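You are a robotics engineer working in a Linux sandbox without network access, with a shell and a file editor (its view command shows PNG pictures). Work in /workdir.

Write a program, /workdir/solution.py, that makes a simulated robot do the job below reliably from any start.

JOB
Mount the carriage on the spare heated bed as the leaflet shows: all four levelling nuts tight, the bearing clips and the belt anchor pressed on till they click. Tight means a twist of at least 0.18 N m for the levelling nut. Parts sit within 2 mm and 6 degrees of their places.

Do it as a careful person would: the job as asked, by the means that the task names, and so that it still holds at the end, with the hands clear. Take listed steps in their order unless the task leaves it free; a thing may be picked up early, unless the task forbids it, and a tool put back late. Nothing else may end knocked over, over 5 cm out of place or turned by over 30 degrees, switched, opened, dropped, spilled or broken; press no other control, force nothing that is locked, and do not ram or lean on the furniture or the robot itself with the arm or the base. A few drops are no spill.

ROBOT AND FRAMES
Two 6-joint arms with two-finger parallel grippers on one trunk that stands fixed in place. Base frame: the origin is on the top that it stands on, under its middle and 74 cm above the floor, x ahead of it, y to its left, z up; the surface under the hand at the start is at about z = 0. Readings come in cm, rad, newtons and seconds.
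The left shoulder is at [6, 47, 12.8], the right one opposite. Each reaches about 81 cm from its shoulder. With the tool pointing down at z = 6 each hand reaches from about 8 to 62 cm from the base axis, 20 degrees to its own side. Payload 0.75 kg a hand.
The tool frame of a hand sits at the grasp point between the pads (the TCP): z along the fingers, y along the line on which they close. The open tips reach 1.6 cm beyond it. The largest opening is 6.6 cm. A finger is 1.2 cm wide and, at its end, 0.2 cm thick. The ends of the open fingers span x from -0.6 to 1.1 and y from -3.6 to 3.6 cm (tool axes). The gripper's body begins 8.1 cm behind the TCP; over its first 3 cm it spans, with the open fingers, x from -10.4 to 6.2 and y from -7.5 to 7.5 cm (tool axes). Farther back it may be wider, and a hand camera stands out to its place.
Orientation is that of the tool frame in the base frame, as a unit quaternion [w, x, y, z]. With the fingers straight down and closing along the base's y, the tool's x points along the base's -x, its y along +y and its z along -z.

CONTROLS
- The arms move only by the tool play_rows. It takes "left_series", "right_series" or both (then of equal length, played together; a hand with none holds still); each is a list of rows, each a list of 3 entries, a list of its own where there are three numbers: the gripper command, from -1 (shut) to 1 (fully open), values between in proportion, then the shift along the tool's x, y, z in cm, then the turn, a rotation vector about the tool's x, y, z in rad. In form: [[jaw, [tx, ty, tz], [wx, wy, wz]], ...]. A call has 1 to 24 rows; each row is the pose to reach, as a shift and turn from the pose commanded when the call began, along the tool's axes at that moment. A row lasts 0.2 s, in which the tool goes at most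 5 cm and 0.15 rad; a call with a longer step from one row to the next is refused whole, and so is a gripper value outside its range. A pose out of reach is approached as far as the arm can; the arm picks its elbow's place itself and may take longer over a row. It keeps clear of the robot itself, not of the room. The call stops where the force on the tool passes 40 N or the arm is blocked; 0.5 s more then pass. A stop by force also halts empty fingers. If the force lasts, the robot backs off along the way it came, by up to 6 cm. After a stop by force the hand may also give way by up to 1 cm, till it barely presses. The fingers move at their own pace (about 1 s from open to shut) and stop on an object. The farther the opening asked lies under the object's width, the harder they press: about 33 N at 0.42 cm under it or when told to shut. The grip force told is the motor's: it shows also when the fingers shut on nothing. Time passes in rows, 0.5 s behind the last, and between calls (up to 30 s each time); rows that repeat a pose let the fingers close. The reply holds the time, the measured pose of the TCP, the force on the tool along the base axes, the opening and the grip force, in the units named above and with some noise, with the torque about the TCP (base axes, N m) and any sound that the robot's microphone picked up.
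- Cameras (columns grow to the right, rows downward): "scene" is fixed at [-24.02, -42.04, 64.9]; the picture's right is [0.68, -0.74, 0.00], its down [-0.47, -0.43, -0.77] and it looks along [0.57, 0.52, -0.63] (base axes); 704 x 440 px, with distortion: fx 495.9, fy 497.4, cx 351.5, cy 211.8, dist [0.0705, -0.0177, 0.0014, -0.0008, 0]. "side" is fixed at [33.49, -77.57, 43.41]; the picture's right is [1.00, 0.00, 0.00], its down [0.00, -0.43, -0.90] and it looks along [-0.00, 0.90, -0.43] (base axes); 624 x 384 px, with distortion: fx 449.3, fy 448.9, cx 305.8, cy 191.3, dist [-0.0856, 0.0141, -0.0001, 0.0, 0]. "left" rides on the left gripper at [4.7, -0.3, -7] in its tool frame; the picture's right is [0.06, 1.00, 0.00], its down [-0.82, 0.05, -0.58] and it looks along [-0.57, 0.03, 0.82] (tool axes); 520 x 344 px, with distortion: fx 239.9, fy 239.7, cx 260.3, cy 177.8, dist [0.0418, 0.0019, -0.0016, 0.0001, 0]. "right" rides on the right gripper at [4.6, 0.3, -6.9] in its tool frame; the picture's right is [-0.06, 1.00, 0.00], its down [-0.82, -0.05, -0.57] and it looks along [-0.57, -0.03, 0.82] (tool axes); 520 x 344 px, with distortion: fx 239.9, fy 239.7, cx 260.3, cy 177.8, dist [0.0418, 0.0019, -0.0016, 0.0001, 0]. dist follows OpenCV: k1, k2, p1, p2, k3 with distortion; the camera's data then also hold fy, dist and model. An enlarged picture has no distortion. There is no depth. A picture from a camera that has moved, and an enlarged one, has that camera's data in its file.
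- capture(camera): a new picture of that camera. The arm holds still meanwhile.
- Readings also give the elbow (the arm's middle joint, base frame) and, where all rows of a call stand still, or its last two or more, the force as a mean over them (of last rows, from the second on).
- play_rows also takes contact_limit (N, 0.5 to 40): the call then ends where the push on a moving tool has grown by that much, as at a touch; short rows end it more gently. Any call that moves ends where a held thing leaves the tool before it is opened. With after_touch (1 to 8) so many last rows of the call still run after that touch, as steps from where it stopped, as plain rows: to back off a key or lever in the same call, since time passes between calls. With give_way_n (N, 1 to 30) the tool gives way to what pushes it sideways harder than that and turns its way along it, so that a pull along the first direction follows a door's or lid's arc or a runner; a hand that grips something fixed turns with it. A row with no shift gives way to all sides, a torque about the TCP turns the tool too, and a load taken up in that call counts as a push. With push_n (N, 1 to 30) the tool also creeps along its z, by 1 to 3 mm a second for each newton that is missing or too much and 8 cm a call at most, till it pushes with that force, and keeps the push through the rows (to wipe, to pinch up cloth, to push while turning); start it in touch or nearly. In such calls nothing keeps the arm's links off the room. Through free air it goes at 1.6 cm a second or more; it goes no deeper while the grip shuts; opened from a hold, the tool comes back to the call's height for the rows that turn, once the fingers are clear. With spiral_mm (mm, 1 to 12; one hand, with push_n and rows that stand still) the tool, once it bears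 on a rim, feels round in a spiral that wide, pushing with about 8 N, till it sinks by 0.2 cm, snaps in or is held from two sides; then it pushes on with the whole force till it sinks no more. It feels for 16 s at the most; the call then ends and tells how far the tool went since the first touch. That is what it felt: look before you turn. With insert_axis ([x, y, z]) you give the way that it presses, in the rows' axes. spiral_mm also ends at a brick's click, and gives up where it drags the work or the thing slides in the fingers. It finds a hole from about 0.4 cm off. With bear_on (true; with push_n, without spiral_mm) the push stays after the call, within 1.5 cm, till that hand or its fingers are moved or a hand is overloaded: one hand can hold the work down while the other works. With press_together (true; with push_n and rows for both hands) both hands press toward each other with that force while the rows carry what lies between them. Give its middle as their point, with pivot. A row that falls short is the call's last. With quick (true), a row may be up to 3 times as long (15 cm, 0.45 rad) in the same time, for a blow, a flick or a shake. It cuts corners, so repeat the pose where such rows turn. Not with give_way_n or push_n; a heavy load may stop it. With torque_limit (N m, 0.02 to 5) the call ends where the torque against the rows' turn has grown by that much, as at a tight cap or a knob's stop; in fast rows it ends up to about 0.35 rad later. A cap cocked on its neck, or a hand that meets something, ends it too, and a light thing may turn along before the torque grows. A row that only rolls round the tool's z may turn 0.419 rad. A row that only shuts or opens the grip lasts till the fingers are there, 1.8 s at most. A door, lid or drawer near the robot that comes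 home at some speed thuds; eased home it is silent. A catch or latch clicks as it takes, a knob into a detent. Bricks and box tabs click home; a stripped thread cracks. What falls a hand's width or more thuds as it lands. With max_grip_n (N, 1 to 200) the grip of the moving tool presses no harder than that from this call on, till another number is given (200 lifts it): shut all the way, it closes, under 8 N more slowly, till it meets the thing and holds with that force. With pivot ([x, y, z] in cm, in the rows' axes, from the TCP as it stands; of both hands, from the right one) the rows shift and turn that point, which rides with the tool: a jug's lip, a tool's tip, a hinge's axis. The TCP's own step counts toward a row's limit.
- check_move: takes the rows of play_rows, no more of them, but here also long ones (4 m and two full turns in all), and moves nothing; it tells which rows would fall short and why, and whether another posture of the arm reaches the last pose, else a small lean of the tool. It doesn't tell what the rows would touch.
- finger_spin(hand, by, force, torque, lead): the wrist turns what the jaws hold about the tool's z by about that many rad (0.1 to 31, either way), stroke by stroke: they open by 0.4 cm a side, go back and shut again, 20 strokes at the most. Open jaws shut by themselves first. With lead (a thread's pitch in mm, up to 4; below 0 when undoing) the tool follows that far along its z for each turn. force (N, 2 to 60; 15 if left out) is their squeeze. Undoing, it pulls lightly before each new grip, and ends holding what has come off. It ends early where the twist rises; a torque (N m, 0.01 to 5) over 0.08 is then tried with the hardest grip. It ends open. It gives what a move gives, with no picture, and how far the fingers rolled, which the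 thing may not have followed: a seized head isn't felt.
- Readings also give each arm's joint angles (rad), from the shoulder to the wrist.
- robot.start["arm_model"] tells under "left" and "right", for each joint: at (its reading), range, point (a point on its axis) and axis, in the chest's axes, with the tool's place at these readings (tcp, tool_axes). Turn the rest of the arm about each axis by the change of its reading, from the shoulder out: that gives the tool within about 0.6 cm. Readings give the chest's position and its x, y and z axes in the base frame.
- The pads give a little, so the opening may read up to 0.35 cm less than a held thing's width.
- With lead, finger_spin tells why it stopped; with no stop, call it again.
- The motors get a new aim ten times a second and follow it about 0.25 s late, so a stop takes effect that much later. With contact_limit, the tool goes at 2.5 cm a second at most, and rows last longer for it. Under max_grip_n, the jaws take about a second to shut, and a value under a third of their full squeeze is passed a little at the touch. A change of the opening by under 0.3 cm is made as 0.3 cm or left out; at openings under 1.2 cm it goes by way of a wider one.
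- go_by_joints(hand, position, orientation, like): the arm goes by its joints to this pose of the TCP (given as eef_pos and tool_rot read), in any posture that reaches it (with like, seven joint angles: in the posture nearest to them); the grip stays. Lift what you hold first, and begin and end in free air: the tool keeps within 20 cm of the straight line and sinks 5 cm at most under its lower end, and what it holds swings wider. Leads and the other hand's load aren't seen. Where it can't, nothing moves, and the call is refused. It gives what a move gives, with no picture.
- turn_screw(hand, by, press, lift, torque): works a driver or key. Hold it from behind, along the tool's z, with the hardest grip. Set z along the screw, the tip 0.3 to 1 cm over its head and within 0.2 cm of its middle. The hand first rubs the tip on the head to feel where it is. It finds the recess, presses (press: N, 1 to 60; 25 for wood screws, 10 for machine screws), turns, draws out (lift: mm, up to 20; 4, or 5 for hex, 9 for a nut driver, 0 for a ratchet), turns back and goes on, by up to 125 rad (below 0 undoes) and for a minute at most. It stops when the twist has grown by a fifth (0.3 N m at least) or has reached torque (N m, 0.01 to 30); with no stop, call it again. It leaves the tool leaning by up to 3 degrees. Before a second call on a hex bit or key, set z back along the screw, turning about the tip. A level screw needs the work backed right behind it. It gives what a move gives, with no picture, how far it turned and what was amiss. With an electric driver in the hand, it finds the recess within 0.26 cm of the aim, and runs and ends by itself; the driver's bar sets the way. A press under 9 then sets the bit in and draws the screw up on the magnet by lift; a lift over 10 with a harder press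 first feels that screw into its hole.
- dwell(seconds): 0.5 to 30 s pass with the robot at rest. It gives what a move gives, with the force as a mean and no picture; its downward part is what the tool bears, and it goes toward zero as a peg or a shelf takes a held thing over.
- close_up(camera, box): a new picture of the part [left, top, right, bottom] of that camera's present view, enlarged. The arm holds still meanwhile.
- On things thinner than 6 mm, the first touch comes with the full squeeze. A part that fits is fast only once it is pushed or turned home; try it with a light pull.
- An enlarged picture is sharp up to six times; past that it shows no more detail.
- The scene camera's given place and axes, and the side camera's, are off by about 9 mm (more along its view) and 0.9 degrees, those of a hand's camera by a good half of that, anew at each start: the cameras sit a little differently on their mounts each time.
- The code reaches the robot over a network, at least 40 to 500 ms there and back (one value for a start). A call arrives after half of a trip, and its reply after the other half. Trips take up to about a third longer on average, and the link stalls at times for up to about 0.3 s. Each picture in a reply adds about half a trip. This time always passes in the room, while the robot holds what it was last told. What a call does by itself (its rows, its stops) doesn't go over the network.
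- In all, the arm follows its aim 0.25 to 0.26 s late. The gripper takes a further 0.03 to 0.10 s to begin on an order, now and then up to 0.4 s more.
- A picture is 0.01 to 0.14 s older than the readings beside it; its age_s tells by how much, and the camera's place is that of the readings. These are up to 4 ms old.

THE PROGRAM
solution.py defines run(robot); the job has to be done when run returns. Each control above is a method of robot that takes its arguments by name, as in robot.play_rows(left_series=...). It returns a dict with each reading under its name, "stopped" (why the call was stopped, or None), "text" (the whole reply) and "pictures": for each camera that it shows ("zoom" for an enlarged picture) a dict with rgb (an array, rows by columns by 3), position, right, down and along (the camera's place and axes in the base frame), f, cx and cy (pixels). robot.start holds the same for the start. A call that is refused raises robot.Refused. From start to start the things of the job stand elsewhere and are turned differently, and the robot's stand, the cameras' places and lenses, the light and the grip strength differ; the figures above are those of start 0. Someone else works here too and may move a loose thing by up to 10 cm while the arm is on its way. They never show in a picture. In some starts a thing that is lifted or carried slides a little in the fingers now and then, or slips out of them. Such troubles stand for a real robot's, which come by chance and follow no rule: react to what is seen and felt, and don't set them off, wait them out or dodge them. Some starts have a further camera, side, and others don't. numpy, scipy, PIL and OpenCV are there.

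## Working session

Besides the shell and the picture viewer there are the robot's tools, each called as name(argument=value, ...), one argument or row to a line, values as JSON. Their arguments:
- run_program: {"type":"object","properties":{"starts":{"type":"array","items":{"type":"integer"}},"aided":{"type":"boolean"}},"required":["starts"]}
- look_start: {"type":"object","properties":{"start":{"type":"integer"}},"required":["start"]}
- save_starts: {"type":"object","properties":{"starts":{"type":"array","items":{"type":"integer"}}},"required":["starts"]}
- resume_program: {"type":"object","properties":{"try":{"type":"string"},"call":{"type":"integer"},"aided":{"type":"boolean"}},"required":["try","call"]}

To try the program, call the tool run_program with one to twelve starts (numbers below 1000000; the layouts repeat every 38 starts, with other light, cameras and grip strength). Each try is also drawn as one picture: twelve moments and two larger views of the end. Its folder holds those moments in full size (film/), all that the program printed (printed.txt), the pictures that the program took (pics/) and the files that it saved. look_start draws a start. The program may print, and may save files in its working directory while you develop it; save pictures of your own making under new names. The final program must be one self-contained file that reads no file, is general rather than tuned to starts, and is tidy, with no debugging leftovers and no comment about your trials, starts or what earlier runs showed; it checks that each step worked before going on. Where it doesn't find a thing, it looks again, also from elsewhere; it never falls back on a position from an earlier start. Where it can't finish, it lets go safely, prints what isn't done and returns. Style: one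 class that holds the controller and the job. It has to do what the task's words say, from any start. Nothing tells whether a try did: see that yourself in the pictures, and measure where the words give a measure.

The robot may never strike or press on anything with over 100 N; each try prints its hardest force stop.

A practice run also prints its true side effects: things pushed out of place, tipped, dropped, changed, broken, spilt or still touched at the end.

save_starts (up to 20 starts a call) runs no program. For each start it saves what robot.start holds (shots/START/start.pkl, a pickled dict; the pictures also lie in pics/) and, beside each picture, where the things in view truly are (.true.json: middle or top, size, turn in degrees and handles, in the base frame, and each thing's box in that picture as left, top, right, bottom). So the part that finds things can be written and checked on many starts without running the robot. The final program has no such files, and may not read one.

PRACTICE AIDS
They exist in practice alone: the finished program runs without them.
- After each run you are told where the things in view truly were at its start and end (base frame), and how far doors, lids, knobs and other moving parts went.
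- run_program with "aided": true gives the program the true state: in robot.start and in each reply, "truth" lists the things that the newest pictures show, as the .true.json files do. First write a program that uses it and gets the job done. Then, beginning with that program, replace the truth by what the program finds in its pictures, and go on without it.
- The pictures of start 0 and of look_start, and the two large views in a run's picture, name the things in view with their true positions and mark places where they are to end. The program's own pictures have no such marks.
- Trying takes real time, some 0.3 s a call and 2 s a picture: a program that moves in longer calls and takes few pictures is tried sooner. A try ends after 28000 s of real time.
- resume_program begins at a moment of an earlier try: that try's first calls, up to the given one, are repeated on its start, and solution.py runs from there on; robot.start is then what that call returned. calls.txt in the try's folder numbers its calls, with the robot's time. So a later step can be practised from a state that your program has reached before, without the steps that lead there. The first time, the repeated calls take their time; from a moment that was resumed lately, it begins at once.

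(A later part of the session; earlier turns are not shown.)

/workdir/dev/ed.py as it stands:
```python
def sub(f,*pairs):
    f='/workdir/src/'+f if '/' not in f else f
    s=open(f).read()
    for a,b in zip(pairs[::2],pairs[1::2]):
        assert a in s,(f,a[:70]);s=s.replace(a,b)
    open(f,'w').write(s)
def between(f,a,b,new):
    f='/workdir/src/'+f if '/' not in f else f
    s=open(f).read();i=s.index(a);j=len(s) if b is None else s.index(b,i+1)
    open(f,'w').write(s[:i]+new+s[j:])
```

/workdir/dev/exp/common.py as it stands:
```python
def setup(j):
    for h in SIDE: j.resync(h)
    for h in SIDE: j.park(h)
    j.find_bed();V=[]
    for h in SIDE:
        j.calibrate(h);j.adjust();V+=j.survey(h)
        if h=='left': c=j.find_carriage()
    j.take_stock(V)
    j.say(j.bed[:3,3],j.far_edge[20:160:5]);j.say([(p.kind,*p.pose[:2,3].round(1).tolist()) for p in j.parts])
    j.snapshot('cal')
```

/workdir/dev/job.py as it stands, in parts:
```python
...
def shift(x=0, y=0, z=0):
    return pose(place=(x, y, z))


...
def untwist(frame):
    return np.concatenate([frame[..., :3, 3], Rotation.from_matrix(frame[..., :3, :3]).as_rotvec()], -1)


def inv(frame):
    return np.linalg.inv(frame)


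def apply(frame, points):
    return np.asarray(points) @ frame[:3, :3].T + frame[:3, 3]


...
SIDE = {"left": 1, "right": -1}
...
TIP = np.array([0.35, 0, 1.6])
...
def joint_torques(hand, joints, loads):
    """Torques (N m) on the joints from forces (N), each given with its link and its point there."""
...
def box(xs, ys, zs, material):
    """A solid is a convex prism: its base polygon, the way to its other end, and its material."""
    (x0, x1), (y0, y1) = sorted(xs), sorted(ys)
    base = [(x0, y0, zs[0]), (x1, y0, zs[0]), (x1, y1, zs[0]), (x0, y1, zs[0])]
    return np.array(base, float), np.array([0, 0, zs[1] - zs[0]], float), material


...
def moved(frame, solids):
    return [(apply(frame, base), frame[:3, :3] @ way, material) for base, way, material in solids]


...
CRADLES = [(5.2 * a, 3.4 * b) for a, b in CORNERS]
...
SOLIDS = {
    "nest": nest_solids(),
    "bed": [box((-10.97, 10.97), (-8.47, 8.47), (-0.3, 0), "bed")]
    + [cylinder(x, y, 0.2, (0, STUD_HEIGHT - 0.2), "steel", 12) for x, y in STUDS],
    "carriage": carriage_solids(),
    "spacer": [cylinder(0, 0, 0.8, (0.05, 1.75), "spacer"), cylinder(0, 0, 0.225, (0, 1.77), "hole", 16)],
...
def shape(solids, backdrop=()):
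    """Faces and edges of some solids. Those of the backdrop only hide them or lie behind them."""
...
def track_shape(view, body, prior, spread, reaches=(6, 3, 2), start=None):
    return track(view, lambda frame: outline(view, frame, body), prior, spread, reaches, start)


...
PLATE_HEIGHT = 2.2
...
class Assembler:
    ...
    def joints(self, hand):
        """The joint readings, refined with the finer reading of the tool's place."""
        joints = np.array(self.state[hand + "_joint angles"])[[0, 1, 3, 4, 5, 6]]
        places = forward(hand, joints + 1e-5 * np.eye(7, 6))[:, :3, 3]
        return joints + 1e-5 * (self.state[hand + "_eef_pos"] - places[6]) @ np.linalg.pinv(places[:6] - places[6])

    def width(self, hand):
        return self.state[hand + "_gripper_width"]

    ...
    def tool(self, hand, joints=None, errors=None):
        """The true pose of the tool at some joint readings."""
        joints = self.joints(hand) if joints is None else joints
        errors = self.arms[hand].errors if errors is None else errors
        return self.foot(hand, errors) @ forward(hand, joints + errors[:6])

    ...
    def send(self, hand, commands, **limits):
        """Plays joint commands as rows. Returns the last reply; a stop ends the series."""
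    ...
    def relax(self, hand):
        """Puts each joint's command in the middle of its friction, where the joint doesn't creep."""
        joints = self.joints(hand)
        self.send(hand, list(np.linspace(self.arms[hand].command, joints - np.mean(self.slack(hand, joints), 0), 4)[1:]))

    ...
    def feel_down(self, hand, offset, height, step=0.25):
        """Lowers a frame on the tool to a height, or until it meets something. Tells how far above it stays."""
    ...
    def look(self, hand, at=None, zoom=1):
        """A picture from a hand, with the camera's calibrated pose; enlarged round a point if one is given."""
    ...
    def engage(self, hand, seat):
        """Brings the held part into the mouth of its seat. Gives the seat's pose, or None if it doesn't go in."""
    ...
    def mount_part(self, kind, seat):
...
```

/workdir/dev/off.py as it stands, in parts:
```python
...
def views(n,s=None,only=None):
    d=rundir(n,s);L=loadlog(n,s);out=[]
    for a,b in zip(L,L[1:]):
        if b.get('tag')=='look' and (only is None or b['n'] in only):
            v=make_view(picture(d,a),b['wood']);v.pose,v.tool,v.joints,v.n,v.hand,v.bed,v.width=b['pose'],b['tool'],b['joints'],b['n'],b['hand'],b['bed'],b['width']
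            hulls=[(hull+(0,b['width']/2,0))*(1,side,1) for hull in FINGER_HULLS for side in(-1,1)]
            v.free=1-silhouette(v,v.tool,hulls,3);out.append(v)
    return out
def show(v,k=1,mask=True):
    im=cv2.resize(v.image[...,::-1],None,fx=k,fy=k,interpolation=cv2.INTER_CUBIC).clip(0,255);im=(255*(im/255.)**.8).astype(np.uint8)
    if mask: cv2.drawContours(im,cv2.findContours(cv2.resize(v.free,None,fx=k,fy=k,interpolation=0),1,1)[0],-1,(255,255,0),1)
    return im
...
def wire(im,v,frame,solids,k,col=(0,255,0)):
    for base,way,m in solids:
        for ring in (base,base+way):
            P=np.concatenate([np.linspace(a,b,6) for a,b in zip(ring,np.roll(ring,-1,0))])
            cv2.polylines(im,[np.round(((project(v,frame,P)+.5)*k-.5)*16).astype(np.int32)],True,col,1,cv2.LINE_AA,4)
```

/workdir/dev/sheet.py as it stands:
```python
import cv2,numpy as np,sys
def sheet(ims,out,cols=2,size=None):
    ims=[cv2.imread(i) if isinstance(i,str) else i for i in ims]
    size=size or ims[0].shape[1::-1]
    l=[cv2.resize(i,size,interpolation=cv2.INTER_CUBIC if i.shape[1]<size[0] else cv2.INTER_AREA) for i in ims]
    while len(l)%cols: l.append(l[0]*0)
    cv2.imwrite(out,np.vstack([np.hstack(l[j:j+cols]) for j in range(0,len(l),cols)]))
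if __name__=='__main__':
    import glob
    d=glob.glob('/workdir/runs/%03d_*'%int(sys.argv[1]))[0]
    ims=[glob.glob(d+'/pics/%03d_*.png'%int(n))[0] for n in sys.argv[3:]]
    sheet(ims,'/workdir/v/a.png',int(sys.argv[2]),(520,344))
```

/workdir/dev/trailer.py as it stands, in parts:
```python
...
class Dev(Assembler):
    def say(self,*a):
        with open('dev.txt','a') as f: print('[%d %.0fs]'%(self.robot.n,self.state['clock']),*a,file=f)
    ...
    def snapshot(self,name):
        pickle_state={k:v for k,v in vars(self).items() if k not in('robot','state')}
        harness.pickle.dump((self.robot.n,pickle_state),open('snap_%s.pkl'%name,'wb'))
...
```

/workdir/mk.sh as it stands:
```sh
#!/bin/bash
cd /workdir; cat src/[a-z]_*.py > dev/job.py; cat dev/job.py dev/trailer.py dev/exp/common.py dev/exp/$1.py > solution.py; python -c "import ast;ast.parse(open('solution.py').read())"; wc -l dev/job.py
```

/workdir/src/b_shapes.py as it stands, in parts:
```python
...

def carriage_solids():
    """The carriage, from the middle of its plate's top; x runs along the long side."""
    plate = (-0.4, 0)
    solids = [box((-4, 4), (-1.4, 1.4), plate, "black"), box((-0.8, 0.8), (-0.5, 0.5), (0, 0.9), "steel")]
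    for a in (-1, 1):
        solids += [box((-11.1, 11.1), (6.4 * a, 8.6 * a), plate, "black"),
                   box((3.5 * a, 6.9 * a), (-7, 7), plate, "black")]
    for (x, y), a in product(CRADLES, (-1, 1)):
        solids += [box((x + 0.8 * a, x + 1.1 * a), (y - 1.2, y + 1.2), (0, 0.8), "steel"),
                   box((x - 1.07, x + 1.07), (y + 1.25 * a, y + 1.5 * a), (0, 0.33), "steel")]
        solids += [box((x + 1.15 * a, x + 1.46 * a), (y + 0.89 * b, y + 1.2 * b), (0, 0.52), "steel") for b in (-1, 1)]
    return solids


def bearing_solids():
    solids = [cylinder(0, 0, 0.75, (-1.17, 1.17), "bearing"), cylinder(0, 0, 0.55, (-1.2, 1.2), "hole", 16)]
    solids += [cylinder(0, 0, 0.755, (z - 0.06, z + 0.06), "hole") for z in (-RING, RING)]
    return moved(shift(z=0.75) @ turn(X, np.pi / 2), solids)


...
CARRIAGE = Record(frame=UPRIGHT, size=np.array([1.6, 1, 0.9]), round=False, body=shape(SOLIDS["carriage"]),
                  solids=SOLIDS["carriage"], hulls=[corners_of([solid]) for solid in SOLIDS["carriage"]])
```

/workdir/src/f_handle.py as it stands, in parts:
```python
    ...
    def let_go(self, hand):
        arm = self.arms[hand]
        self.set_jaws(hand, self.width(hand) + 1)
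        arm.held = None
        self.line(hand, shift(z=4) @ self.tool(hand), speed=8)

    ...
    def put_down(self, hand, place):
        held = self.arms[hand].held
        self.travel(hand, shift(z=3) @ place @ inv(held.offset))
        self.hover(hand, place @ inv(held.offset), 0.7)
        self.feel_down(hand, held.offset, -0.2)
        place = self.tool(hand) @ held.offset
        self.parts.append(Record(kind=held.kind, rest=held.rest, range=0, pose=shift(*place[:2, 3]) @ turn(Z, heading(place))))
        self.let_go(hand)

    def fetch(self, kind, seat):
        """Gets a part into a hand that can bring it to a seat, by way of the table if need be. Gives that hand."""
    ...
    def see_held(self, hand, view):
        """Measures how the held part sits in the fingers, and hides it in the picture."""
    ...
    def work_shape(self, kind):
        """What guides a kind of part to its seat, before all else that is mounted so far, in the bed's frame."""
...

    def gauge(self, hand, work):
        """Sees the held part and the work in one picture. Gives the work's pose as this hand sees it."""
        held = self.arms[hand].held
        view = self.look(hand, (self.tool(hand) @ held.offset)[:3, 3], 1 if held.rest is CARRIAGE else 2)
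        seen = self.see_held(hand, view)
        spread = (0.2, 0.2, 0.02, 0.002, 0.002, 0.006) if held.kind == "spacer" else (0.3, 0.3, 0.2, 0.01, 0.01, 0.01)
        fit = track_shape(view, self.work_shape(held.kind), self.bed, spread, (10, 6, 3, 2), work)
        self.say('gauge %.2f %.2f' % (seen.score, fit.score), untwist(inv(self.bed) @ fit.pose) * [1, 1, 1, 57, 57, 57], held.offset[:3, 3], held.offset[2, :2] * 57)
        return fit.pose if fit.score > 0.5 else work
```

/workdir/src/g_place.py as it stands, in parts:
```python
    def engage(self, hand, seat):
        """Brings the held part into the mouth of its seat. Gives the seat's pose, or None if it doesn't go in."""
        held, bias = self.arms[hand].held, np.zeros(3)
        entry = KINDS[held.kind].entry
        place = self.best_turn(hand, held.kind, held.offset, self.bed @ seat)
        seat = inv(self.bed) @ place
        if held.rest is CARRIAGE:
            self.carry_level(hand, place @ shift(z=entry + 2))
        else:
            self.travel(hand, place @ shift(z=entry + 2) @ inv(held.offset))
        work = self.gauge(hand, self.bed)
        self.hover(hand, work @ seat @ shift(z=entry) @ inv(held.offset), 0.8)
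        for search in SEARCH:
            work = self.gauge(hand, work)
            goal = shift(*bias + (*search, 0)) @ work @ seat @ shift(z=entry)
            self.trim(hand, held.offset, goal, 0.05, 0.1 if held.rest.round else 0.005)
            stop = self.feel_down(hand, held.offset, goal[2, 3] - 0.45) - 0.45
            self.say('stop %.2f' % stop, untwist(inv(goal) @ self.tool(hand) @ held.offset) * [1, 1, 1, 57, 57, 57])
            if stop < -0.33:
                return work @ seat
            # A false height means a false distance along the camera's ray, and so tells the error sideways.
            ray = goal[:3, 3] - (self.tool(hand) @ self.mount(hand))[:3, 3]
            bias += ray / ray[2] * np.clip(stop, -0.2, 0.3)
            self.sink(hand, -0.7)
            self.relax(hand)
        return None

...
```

View /workdir/v/a.png

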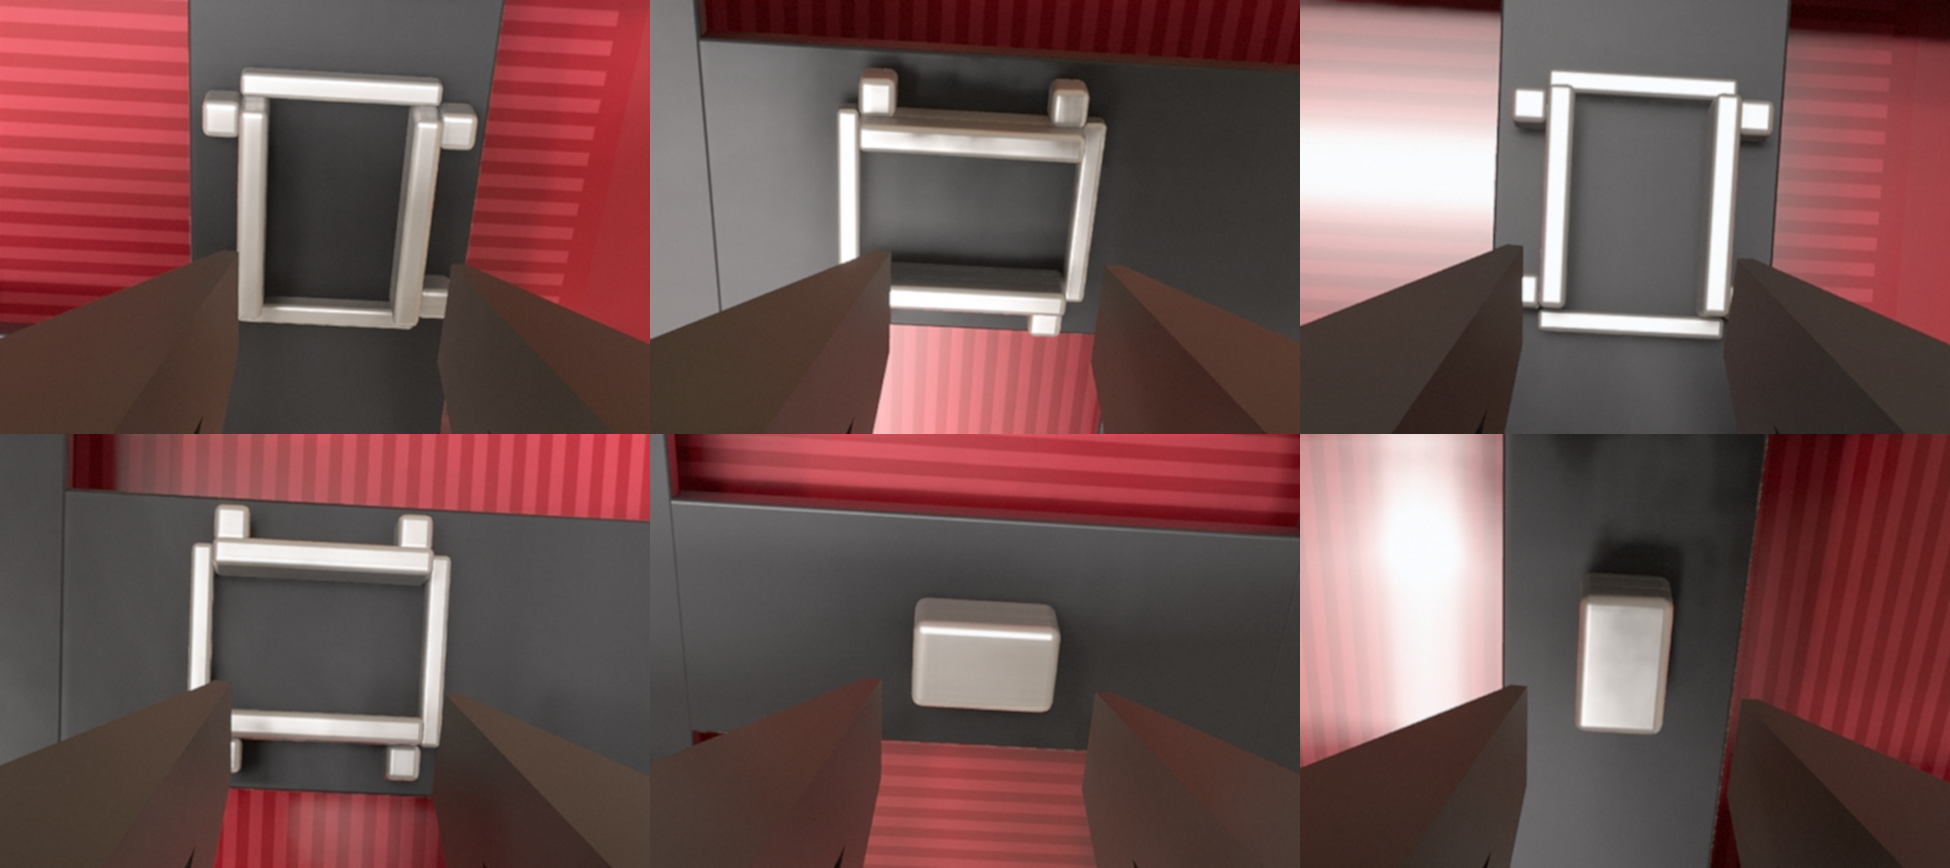

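```bash
cd /workdir/dev; cat > t1.py <<'E'
from off import *
V=views(28,0);ims=[]
body=shape(SOLIDS['carriage'],moved(shift(z=-2.2),SOLIDS['bed']+SOLIDS['nest']))
for a,b in zip(V[::2],V[1::2]):
    f=track_shape(a,body,a.bed@shift(z=2.2),(0.3,0.3,0.2,.01,.01,.01),(10,6,3,2))
    im=show(b,1.7,False);wire(im,b,f.pose,SOLIDS['carriage'],1.7);ims.append(im[40:520,130:760])
sheet(ims,'/workdir/v/a.png',3)
E
python t1.py
```

```text
(no output)
```

View /workdir/v/a.png

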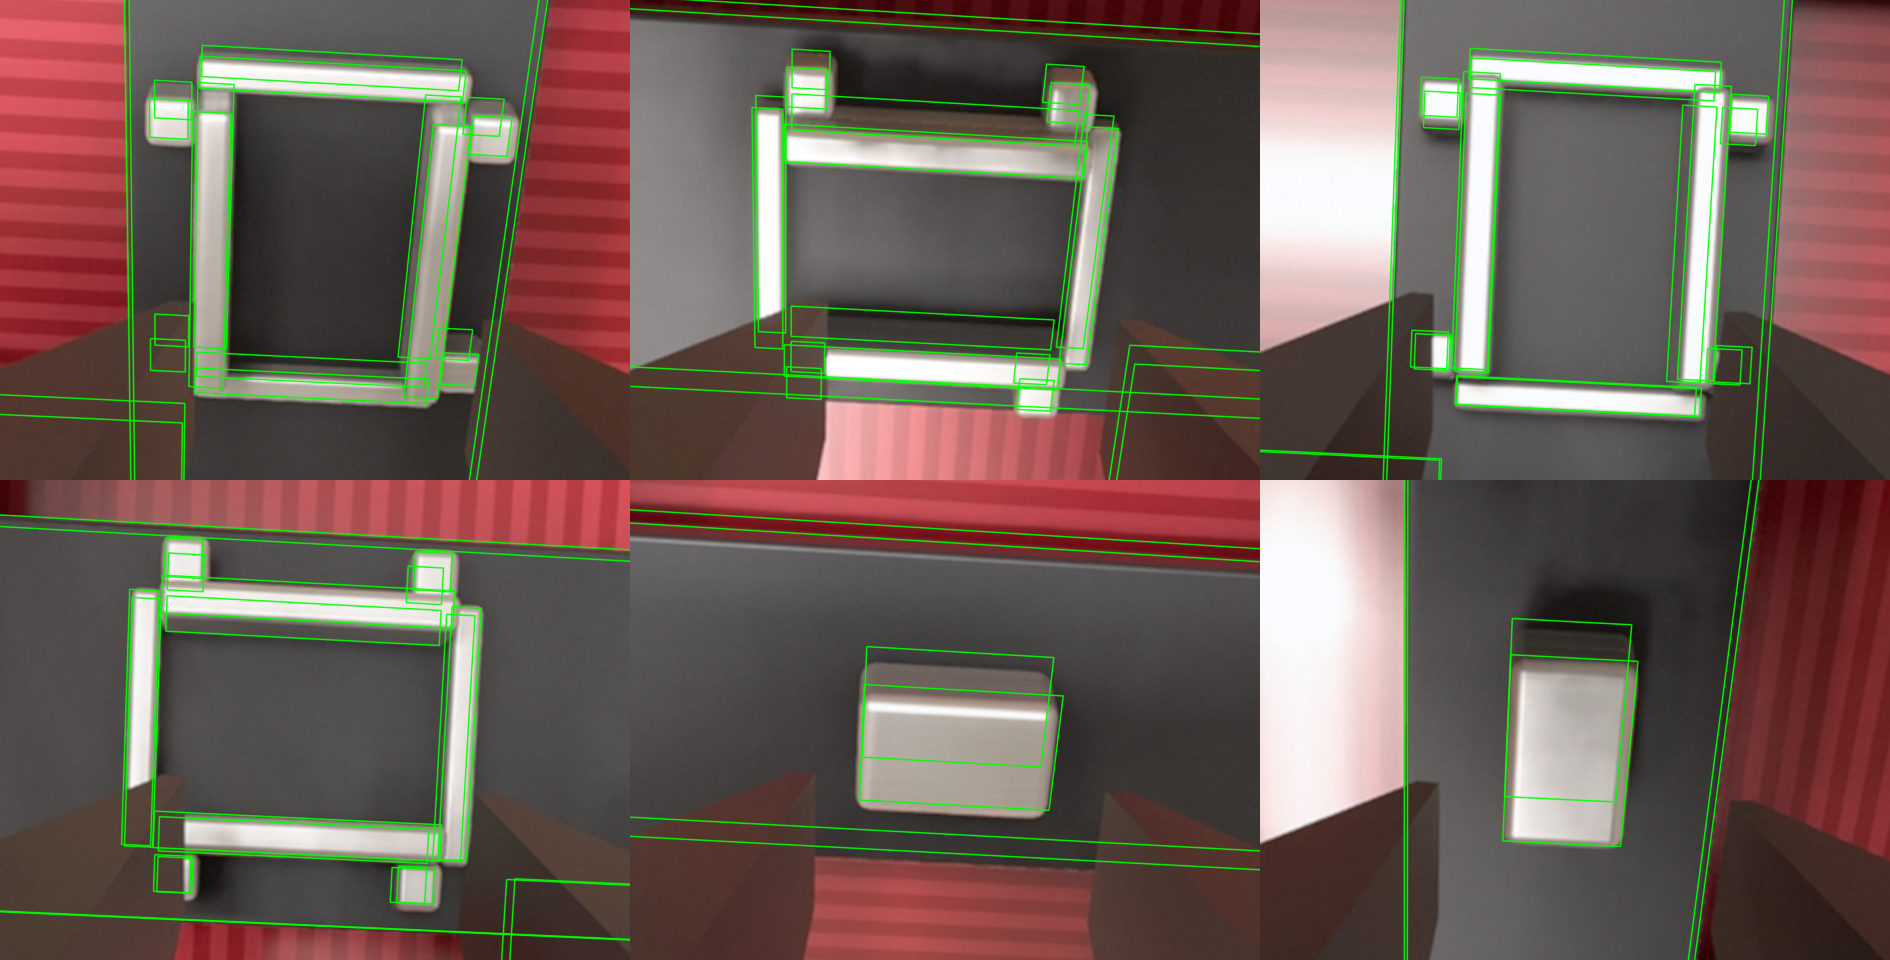

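```bash
cd /workdir/dev; cat > t1.py <<'E'
from off import *
import time
V=views(28,0);ims=[]
def cs(t=0.06,e=0.0):
    plate = (-0.4, 0)
    solids = [box((-4, 4), (-1.4, 1.4), plate, "black"), box((-0.78, 0.78), (-0.48, 0.48), (0.82, 0.88), "steel")]
    for a in (-1, 1):
        solids += [box((-11.1, 11.1), (6.4 * a, 8.6 * a), plate, "black"),box((3.5 * a, 6.9 * a), (-7, 7), plate, "black")]
    for (x, y), a in product(CRADLES, (-1, 1)):
        solids += [box((x + 0.81 * a, x + 1.09 * a), (y - 1.19, y + 1.19), (0.74, 0.78), "steel"),
                   box((x - 1.08, x + 1.08), (y + 1.26 * a, y + 1.49 * a), (0.3, 0.34), "steel")]
        solids += [box((x + 1.15 * a, x + 1.47 * a), (y + 0.88 * b, y + 1.2 * b), (0.48, 0.52), "steel") for b in (-1, 1)]
    return solids
S=cs()
body=shape(S,moved(shift(z=-2.2),SOLIDS['bed']+SOLIDS['nest']))
for a,b in zip(V[::2],V[1::2]):
    t=time.time()
    f=track_shape(a,body,a.bed@shift(z=2.2),(0.3,0.3,0.2,.01,.01,.01),(10,6,3,2));t=time.time()-t
    g=track_shape(b,body,f.pose,(0.1,0.1,0.03,.001,.001,.002),(10,6,3))
    print(a.n,'%.2f %d %.1fs'%(f.score,f.count,t),untwist(inv(a.bed)@f.pose)*[1,1,1,57,57,57],'%.2f %d'%(g.score,g.count),untwist(inv(f.pose)@g.pose)*[1,1,1,57,57,57])
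    im=show(b,1.7,False);wire(im,b,f.pose,S,1.7);ims.append(im[40:520,130:760])
sheet(ims,'/workdir/v/a.png',3)
E
python t1.py
```

```text
245 0.85 302 0.2s [0.05 0.12 2.29 0.02 0.08 0.08] 0.76 221 [ 0.01 -0.02  0.01 -0.01  0.    0.01]
251 0.90 255 0.1s [ 0.08  0.16  2.23 -0.02  0.07  0.05] 0.50 142 [-0.   -0.03 -0.01  0.    0.   -0.02]
257 0.85 353 0.1s [0.09 0.16 2.25 0.09 0.06 0.09] 0.54 211 [ 0.02  0.01 -0.02 -0.   -0.   -0.01]
263 0.92 399 0.2s [0.08 0.14 2.23 0.14 0.14 0.08] 0.83 341 [-0.02  0.02  0.02  0.   -0.03  0.03]
269 0.90 242 0.1s [0.1  0.1  2.23 0.08 0.08 0.09] 0.60 115 [-0.06  0.06  0.    0.    0.    0.02]
275 0.79 257 0.1s [0.06 0.1  2.26 0.15 0.02 0.18] 0.85 160 [-0.01 -0.01 -0.02 -0.    0.   -0.04]
```

View /workdir/v/a.png

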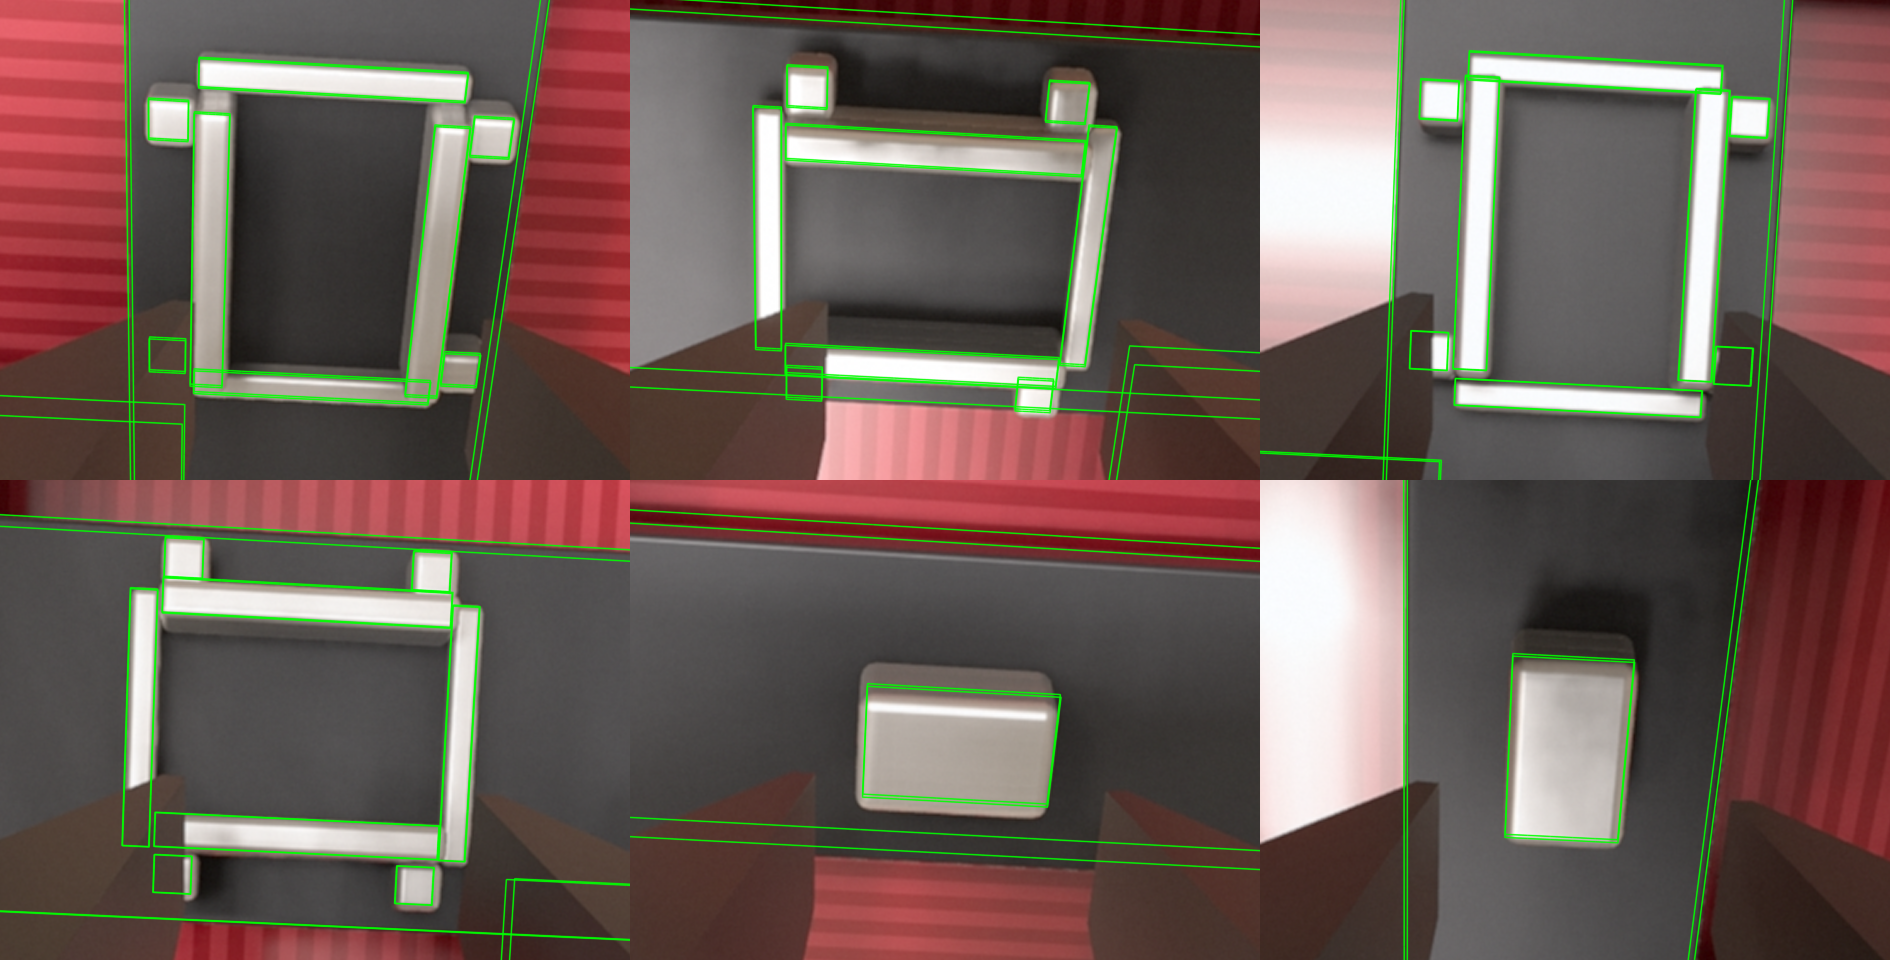

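```bash
cd /workdir/dev; python - <<'E'
from ed import *
between('b_shapes.py','def carriage_solids','def bearing_solids','''def carriage_solids():
    """The carriage, from the middle of its plate's top. Of its steel parts only the tops show: their sides mirror."""
    plate = (-0.4, 0)
    solids = [box((-4, 4), (-1.4, 1.4), plate, "black"), box((-0.79, 0.79), (-0.49, 0.49), (0.8, 0.88), "steel")]
    for a in (-1, 1):
        solids += [box((-11.1, 11.1), (6.4 * a, 8.6 * a), plate, "black"),
                   box((3.5 * a, 6.9 * a), (-7, 7), plate, "black")]
    for (x, y), a in product(CRADLES, (-1, 1)):
        solids += [box((x + 0.81 * a, x + 1.09 * a), (y - 1.19, y + 1.19), (0.74, 0.78), "steel"),
                   box((x - 1.08, x + 1.08), (y + 1.26 * a, y + 1.49 * a), (0.3, 0.34), "steel")]
        solids += [box((x + 1.15 * a, x + 1.47 * a), (y + 0.88 * b, y + 1.2 * b), (0.48, 0.52), "steel") for b in (-1, 1)]
    return solids


''')
between('f_handle.py','    def gauge',None,'''    def gauge(self, hand, work):
        """Sees the held part and the work in the same pictures. Gives the work's pose as this hand sees it."""
        held = self.arms[hand].held
        prior, spread = self.bed, np.array((0.2, 0.2, 0.02, 0.002, 0.002, 0.006) if held.kind == "spacer" else (0.3, 0.3, 0.2, 0.01, 0.01, 0.01))
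        for zoom in (1,) if held.rest is CARRIAGE else (1, 2.5):
            view = self.look(hand, (self.tool(hand) @ held.offset)[:3, 3], zoom)
            seen = self.see_held(hand, view)
            fit = track_shape(view, self.work_shape(held.kind), prior, spread, (10, 6, 3, 2), work)
            self.say('gauge %.2f %.2f/%d' % (seen.score, fit.score, fit.count), untwist(inv(self.bed) @ fit.pose) * [1, 1, 1, 57, 57, 57], held.offset[:3, 3], held.offset[2, :2] * 57)
            if fit.score > 0.5:
                work, prior, spread = fit.pose, fit.pose, spread / 10
        return work
''')
sub('f_handle.py','''        self.feel_down(hand, held.offset, -0.2)
''','''        self.feel_down(hand, held.offset, -0.2)
        self.relax(hand)
''')
E
cd ..; cat > dev/exp/e4.py <<'E'
RESUME='/workdir/runs/021_start0/snap_carriage.pkl'
def press(j,hand,force,place):
    held=j.arms[hand].held
    tq=joint_torques(hand,j.joints(hand),[(5,(0,0,-1.),TIP)]);c0=j.arms[hand].command.copy()
    for F in range(4,force+1,4):
        r=j.send(hand,[c0+tq*F*np.array([0,1,1,0,0,0])/330]*3)
        j.say('press',F,untwist(inv(place)@j.tool(hand)@held.offset)*[1,1,1,57,57,57],r[hand+'_wrist_force'],(j.arms[hand].command-j.joints(hand))*1000,r.get('sound'),j.width(hand))
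        if r['stopped'] or 'click' in r['text']: j.say(r['text'][-300:]);break
def push_on(j,kind,seat):
    hand=j.fetch(kind,seat);held=j.arms[hand].held
    place=j.engage(hand,seat)
    if place is None: raise RuntimeError('no')
    j.say('down',j.feel_down(hand,held.offset,place[2,3]-0.3)-0.3)
    press(j,hand,36,place);j.relax(hand);j.say('after',untwist(inv(place)@j.tool(hand)@held.offset)*[1,1,1,57,57,57]);j.look(hand,place[:3,3],2)
    j.let_go(hand);j.mounted.append(Record(kind=kind,rest=held.rest,pose=seat));j.look(hand,place[:3,3],2)
def experiment(j):
    j.robot.n=240
    for c in CRADLES[2:]:
        j.mount_part('bearing',shift(*c,PLATE_HEIGHT));j.say('== bearing done')
        for h in SIDE:
            if abs(j.tool(h)[1,3])<40: j.look(h,apply(j.bed,(*c,2.5)),2)
    j.snapshot('bear')
    for c in CRADLES[2:]: push_on(j,'clip',shift(*c,PLATE_HEIGHT))
    push_on(j,'anchor',shift(z=PLATE_HEIGHT))
E
./mk.sh e4
```

```text
1438 dev/job.py
```

resume_program(
  try="021_start0",
  call=240,
)

```text
start 0: the program ran to its end; ended at 697 s after 214 calls; force stops 0; side effects: bed clip1 is still touched; picture: runs/029_start0/film.png
truly, at the start (base frame, cm): bed carriage middle [35.9, 36.7, 1.9], turned 180.0 degrees; silicone spacer middle [19.2, -1.1, 0.9], turned 89.0 degrees; linear bearing middle [22.8, -21.1, 0.7], turned 86.0 degrees; silicone spacer middle [45.9, -17.6, 0.9], turned 175.0 degrees; linear bearing middle [41.6, -12.2, 0.7], turned 26.0 degrees; silicone spacer middle [8.8, -14.0, 0.9], turned -115.0 degrees; linear bearing middle [48.3, 18.5, 0.7], turned -29.0 degrees; silicone spacer middle [23.2, -14.0, 0.9], turned -141.0 degrees; linear bearing middle [55.9, -11.7, 0.7], turned 67.0 degrees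; levelling nut middle [48.4, 0.2, 0.5], turned -101.0 degrees; levelling nut middle [21.1, -31.1, 0.5], turned 8.0 degrees; levelling nut middle [54.4, -17.6, 0.5], turned 127.0 degrees; levelling nut middle [46.4, -23.8, 0.5], turned -53.0 degrees; bearing clip middle [17.3, 3.2, 1.0], turned -65.0 degrees; bearing clip middle [22.3, -7.3, 1.0], turned -76.0 degrees; bearing clip middle [19.1, -16.5, 1.0], turned -76.0 degrees
truly, at the end (base frame, cm): bed carriage middle [34.7, 8.1, 3.6], turned 90.0 degrees; linear bearing middle [31.3, 13.4, 4.0], turned 90.0 degrees; silicone spacer middle [27.3, -2.0, 2.0], turned -172.0 degrees; linear bearing middle [41.6, -12.2, 0.7], turned 26.0 degrees; silicone spacer middle [42.3, -1.9, 2.0], turned -142.0 degrees; linear bearing middle [38.1, 13.4, 4.0], turned -90.0 degrees; silicone spacer middle [27.2, 18.1, 2.0], turned -128.0 degrees; linear bearing middle [55.9, -11.7, 0.7], turned 67.0 degrees; levelling nut middle [48.4, 0.2, 0.5], turned -101.0 degrees; levelling nut middle [21.1, -31.1, 0.5], turned 8.0 degrees; levelling nut middle [54.4, -17.6, 0.5], turned 127.0 degrees; levelling nut middle [46.4, -23.8, 0.5], turned -53.0 degrees; bearing clip middle [17.3, 3.2, 1.0], turned -65.0 degrees; bearing clip middle [38.4, 13.3, 5.4], turned -90.0 degrees; bearing clip middle [19.1, -16.5, 1.0], turned -76.0 degrees; bearing clip middle [49.9, -12.4, 1.0], turned 170.0 degrees
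Traceback (most recent call last):
  File "solution.py", line 1478, in run
    try: experiment(job)
         ~~~~~~~~~~^^^^^
  File "solution.py", line 1514, in experiment
    for c in CRADLES[2:]: push_on(j,'clip',shift(*c,PLATE_HEIGHT))
                          ~~~~~~~^^^^^^^^^^^^^^^^^^^^^^^^^^^^^^^^^
  File "solution.py", line 1503, in push_on
    if place is None: raise RuntimeError('no')
                      ^^^^^^^^^^^^^^^^^^^^^^^^
RuntimeError: no
press None stops None
```

```bash
cd /workdir; grep -v '  trim' runs/029_start0/dev.txt | cut -c1-200
```

```text
[251 427s]   feel 0.44 0.13 [47.97 18.55] [0.9, -0.2, 2.1]
[252 428s]   feel 0.01 0.00 [47.87 18.6 ] [-2.2, 2.1, 1.2]
[253 430s] picked bearing [47.91 18.7  -0.08] [0.46 0.11 2.18] 2.28
[258 438s] gauge 1.00 0.72/214 [ 0.06  0.13 -0.01  0.01  0.12  0.05] [0.46 0.03 2.18] [-10.43   0.87]
[259 438s] gauge 0.96 0.70/148 [0.05 0.09 0.01 0.01 0.11 0.04] [0.47 0.03 2.14] [-10.35   0.52]
[262 442s] gauge 0.98 0.67/185 [ 0.09  0.13 -0.02  0.04  0.14  0.04] [0.48 0.03 2.15] [-10.33   0.88]
[263 442s] gauge 0.93 0.56/117 [ 0.04  0.11 -0.02  0.06  0.13  0.03] [0.46 0.03 2.14] [-10.32   0.63]
[269 451s]   feel 0.33 0.00 [37.66 13.42] [-1.7, 2.1, 0.8]
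[270 452s]   feel 0.09 0.01 [37.64 13.43] [-1.1, 0.4, 1.7]
[271 454s]   feel -0.13 0.00 [37.55 13.46] [-2.6, 1.9, 0.3]
[271 454s] stop -0.58 [ 0.08  0.07 -0.58  0.1  -0.47  0.11]
[273 456s]   feel 0.29 0.06 [37.57 13.44] [-0.4, 1.2, 3.4]
[274 457s]   feel 0.29 0.30 [37.58 13.43] [-2.8, 3.1, 4.8]
[274 457s] down -0.014899872116637514
[277 462s] == bearing done
[292 485s]   feel 0.28 0.08 [ 22.27 -20.72] [-1.6, -2.2, 1.1]
[293 486s]   feel 0.07 0.11 [ 22.21 -20.78] [-0.9, -2.3, 0.9]
[294 487s]   feel 0.06 0.22 [ 22.21 -20.77] [-1.2, -0.2, 0.9]
[295 488s]   feel -0.17 0.10 [ 22.19 -20.86] [-0.8, -1.9, 1.4]
[296 490s] picked bearing [ 22.26 -20.78  -0.02] [ 0.26 -0.06  1.93] 2.28
[304 503s]   feel 0.41 0.10 [14.16 -2.2 ] [-1.5, -4.4, 3.3]
[305 504s]   feel 0.37 0.32 [14.19 -2.15] [-0.5, -1.4, 10.4]
[321 533s]   feel 0.03 0.00 [14.36 -2.63] [-0.7, 2.9, 1.7]
[322 535s] picked bearing [14.29 -2.59 -0.01] [ 0.39 -0.07  2.13] 2.28
[327 542s] gauge 0.96 0.87/227 [0.1  0.15 0.03 0.01 0.1  0.09] [0.41 0.   2.11] [-0.49 -0.2 ]
[328 542s] gauge 0.85 0.38/93 [0.07 0.12 0.04 0.05 0.08 0.08] [0.4  0.03 2.09] [-0.53  0.06]
[331 546s] gauge 0.93 0.77/182 [ 0.08  0.12 -0.02  0.   -0.02  0.05] [0.41 0.02 2.11] [-0.51  0.31]
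[332 546s] gauge 0.91 0.45/97 [ 0.08  0.1  -0.02  0.01 -0.02  0.06] [0.41 0.02 2.09] [-0.57  0.04]
[335 551s]   feel 0.36 0.14 [30.8  13.36] [0.3, 0.9, 1.3]
[336 552s]   feel 0.11 0.14 [30.78 13.42] [-1.5, 1.9, 1.3]
[337 554s]   feel -0.08 0.11 [30.74 13.43] [-0.9, 1.0, 0.6]
[337 554s] stop -0.53 [ 0.03  0.08 -0.53  0.36 -0.3   0.2 ]
[339 556s]   feel 0.53 0.23 [30.75 13.42] [-2.1, 2.3, 4.3]
[340 557s]   feel 0.41 0.36 [30.77 13.41] [-0.3, -1.1, 4.7]
[340 557s] down 0.11485710365220109
[343 562s] == bearing done
[355 579s] picked clip [22.   -7.19 -0.  ] [0.36 0.02 2.43] 2.75
[360 588s] gauge 1.00 0.80/180 [0.12 0.07 0.11 0.05 0.08 0.17] [0.38 0.   2.28] [-0.02  0.2 ]
[361 588s] gauge 0.94 0.76/174 [ 0.13  0.04  0.15 -0.    0.05  0.14] [0.35 0.02 2.25] [-0.33  1.02]
[364 591s] gauge 0.98 0.85/161 [ 0.15  0.15 -0.02  0.29  0.16 -0.08] [0.39 0.01 2.23] [-0.48  0.69]
[365 591s] gauge 0.96 0.80/177 [ 0.17  0.16  0.01  0.23  0.14 -0.1 ] [0.36 0.01 2.25] [0.35 0.89]
[369 598s]   feel 0.46 0.11 [37.59 13.42] [-0.2, -0.1, 1.9]
[370 599s]   feel 0.13 0.03 [37.57 13.47] [-1.8, 1.5, 4.6]
[371 600s]   feel 0.13 0.21 [37.58 13.47] [0.3, -1.3, 9.0]
[372 601s]   feel 0.13 0.38 [37.57 13.47] [-3.0, 3.2, 6.1]
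[372 601s] stop -0.32 [-0.03  0.03 -0.32  0.51  0.16  0.02]
[375 604s] gauge 1.00 0.84/143 [ 0.14  0.12 -0.01  0.29  0.24 -0.14] [0.38 0.01 2.23] [0.24 0.71]
[376 604s] gauge 0.93 0.83/138 [ 0.15  0.13 -0.01  0.28  0.24 -0.12] [0.36 0.02 2.24] [-0.14  0.9 ]
[380 610s]   feel 0.40 0.02 [37.94 13.42] [-3.3, 2.1, 4.6]
[381 611s]   feel 0.40 0.27 [37.94 13.42] [-2.3, 2.8, 7.8]
[382 612s]   feel 0.39 0.51 [37.94 13.42] [-3.9, 3.9, 7.7]
[382 612s] stop -0.06 [-0.08 -0.22 -0.06 -0.46 -0.44  0.15]
[385 615s] gauge 0.95 0.82/133 [ 0.12  0.13 -0.03  0.12  0.15 -0.  ] [0.38 0.01 2.23] [-0.2   0.77]
[386 615s] gauge 0.92 0.73/123 [ 0.13  0.14 -0.03  0.12  0.15  0.01] [0.36 0.02 2.25] [-0.31  0.87]
[390 622s]   feel 0.44 0.24 [37.7  13.45] [-1.3, 1.2, 6.7]
[391 623s]   feel 0.44 0.49 [37.7  13.44] [-4.1, 6.6, 6.3]
[391 623s] stop -0.01 [-0.04  0.03 -0.01  0.46 -0.72 -0.16]
[394 625s] gauge 0.93 0.84/152 [ 0.09  0.11 -0.01  0.22  0.24 -0.16] [0.38 0.02 2.23] [-0.5   0.69]
[395 625s] gauge 0.94 0.75/129 [ 0.1   0.12 -0.    0.22  0.24 -0.15] [0.36 0.01 2.24] [0.17 0.89]
[399 632s]   feel 0.46 0.10 [37.88 13.42] [-1.5, 2.9, 3.7]
[400 633s]   feel 0.46 0.35 [37.89 13.41] [-2.9, 4.1, 5.1]
[400 633s] stop 0.01 [-0.03 -0.    0.01 -0.15 -0.34  0.15]
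[403 636s] gauge 0.98 0.83/132 [ 0.1   0.12  0.01  0.09  0.23 -0.11] [0.39 0.   2.22] [0.31 0.5 ]
[404 636s] gauge 0.93 0.75/133 [ 0.11  0.13  0.01  0.09  0.24 -0.1 ] [0.36 0.02 2.23] [-0.18  0.93]
[410 645s]   feel 0.42 0.10 [37.76 13.5 ] [-3.6, 1.3, 2.6]
[411 646s]   feel 0.41 0.34 [37.77 13.49] [0.6, -1.3, 10.8]
[411 646s] stop -0.04 [-0.04 -0.12 -0.04  0.33 -0.96  0.24]
[414 649s] gauge 1.00 0.84/138 [ 0.1   0.12 -0.03  0.18  0.14 -0.11] [0.4  0.   2.21] [0.12 0.57]
[415 649s] gauge 0.90 0.79/133 [ 0.11  0.12 -0.03  0.18  0.15 -0.09] [0.36 0.02 2.23] [-0.27  0.9 ]
[420 657s]   feel 0.76 0.25 [37.85 13.31] [-3.2, 4.6, 6.8]
[421 658s]   feel 0.76 0.49 [37.85 13.3 ] [-5.0, 3.9, 7.8]
[422 659s]   feel 0.75 0.73 [37.86 13.3 ] [-4.2, 5.6, 10.0]
[422 659s] stop 0.30 [-0.04 -0.08  0.3   0.07 -0.62  0.06]
[425 662s] gauge 1.00 0.82/142 [ 0.12  0.13 -0.02  0.17  0.14 -0.12] [0.39 0.01 2.21] [-0.47  0.64]
[426 662s] gauge 0.94 0.68/123 [ 0.13  0.14 -0.01  0.16  0.14 -0.11] [0.36 0.03 2.23] [-0.65  1.02]
[432 671s]   feel 0.44 0.24 [37.56 13.59] [-0.4, 0.5, 6.3]
[433 673s]   feel 0.17 0.22 [37.54 13.51] [-2.7, 2.1, 4.1]
[434 674s]   feel 0.16 0.43 [37.54 13.51] [-0.2, -0.1, 11.1]
[434 674s] stop -0.29 [-0.04  0.15 -0.29  0.9  -1.95 -0.38]
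[437 677s] gauge 1.00 0.80/124 [ 0.13  0.09 -0.02  0.34  0.24 -0.17] [0.39 0.01 2.21] [-0.23  0.78]
[438 677s] gauge 0.94 0.71/115 [ 0.14  0.1  -0.01  0.34  0.23 -0.15] [0.36 0.02 2.23] [-0.27  0.97]
[441 682s]   feel 0.45 0.08 [37.6  13.48] [-0.5, -0.3, 2.3]
[442 683s]   feel 0.38 0.26 [37.6  13.44] [-3.3, 2.9, 4.2]
[443 684s]   feel 0.37 0.50 [37.6  13.43] [-1.6, 1.4, 7.9]
[443 684s] stop -0.08 [-0.04  0.04 -0.08  0.72 -1.43 -0.14]
[446 687s] gauge 1.00 0.84/141 [ 0.12  0.09 -0.02  0.18  0.24  0.02] [0.37 0.01 2.21] [-0.13  1.12]
[447 687s] gauge 0.90 0.68/112 [ 0.13  0.1  -0.02  0.18  0.23  0.03] [0.36 0.02 2.23] [-0.27  0.98]
[451 693s]   feel 0.48 0.08 [37.94 13.43] [-1.2, 2.0, 4.7]
[452 694s]   feel 0.48 0.33 [37.94 13.43] [-3.0, 3.0, 5.6]
[452 694s] stop 0.03 [-0.   -0.07  0.03 -0.   -1.39 -0.07]
```

```bash
cd /workdir; sed -i 's/if stop < -0.33:/if stop < (-0.2 if held.kind in ("clip", "anchor") else -0.33):/' src/g_place.py
python - <<'E'
s=open('dev/exp/e4.py').read()
s=s.replace("runs/021_start0/snap_carriage","runs/029_start0/snap_bear").replace("j.robot.n=240","j.robot.n=344").replace("for c in CRADLES[2:]:\n","for c in []:\n").replace("    press(j,hand,36,place)","    j.look(hand,place[:3,3],2.5);press(j,hand,36,place)")
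open('dev/exp/e4.py','w').write(s)
E
./mk.sh e4; sed -n 342,346p runs/029_start0/calls.txt
```

```text
1438 dev/job.py
342 559.7 s play_rows
343 561.6 s play_rows
344 561.8 s close_up
345 563.2 s play_rows
346 566.5 s play_rows
```

resume_program(
  try="029_start0",
  call=343,
)

```text
start 0: the program ran to its end; ended at 814 s after 149 calls; force stops 0; side effects: none; picture: runs/030_start0/film.png
truly, at the start (base frame, cm): bed carriage middle [35.9, 36.7, 1.9], turned 180.0 degrees; silicone spacer middle [19.2, -1.1, 0.9], turned 89.0 degrees; linear bearing middle [22.8, -21.1, 0.7], turned 86.0 degrees; silicone spacer middle [45.9, -17.6, 0.9], turned 175.0 degrees; linear bearing middle [41.6, -12.2, 0.7], turned 26.0 degrees; silicone spacer middle [8.8, -14.0, 0.9], turned -115.0 degrees; linear bearing middle [48.3, 18.5, 0.7], turned -29.0 degrees; silicone spacer middle [23.2, -14.0, 0.9], turned -141.0 degrees; linear bearing middle [55.9, -11.7, 0.7], turned 67.0 degrees; levelling nut middle [48.4, 0.2, 0.5], turned -101.0 degrees; levelling nut middle [21.1, -31.1, 0.5], turned 8.0 degrees; levelling nut middle [54.4, -17.6, 0.5], turned 127.0 degrees; levelling nut middle [46.4, -23.8, 0.5], turned -53.0 degrees; bearing clip middle [17.3, 3.2, 1.0], turned -65.0 degrees; bearing clip middle [22.3, -7.3, 1.0], turned -76.0 degrees; bearing clip middle [19.1, -16.5, 1.0], turned -76.0 degrees
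truly, at the end (base frame, cm): bed carriage middle [34.7, 8.1, 3.6], turned 90.0 degrees; silicone spacer middle [42.2, 18.1, 2.0], turned 112.0 degrees; linear bearing middle [31.2, 13.3, 4.2], turned 89.0 degrees; silicone spacer middle [27.3, -2.0, 2.0], turned -172.0 degrees; linear bearing middle [41.6, -12.2, 0.7], turned 26.0 degrees; silicone spacer middle [42.3, -1.9, 2.0], turned -142.0 degrees; linear bearing middle [38.0, 13.4, 4.0], turned -90.0 degrees; silicone spacer middle [27.2, 18.1, 2.0], turned -128.0 degrees; linear bearing middle [55.9, -11.7, 0.7], turned 67.0 degrees; levelling nut middle [48.4, 0.2, 0.5], turned -101.0 degrees; levelling nut middle [21.1, -31.1, 0.5], turned 8.0 degrees; levelling nut middle [54.4, -17.6, 0.5], turned 127.0 degrees; levelling nut middle [46.4, -23.8, 0.5], turned -53.0 degrees; bearing clip middle [17.3, 3.2, 1.0], turned -65.0 degrees; bearing clip middle [38.1, 13.3, 4.3], turned -90.0 degrees; bearing clip middle [16.5, -4.4, 1.0], turned 0.0 degrees
Traceback (most recent call last):
  File "solution.py", line 1478, in run
    try: experiment(job)
         ~~~~~~~~~~^^^^^
  File "solution.py", line 1514, in experiment
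    for c in CRADLES[2:]: push_on(j,'clip',shift(*c,PLATE_HEIGHT))
                          ~~~~~~~^^^^^^^^^^^^^^^^^^^^^^^^^^^^^^^^^
  File "solution.py", line 1501, in push_on
    hand=j.fetch(kind,seat);held=j.arms[hand].held
  File "solution.py", line 1316, in fetch
    raise RuntimeError(f"no {kind} could be picked up")
RuntimeError: no clip could be picked up
press None stops None
```

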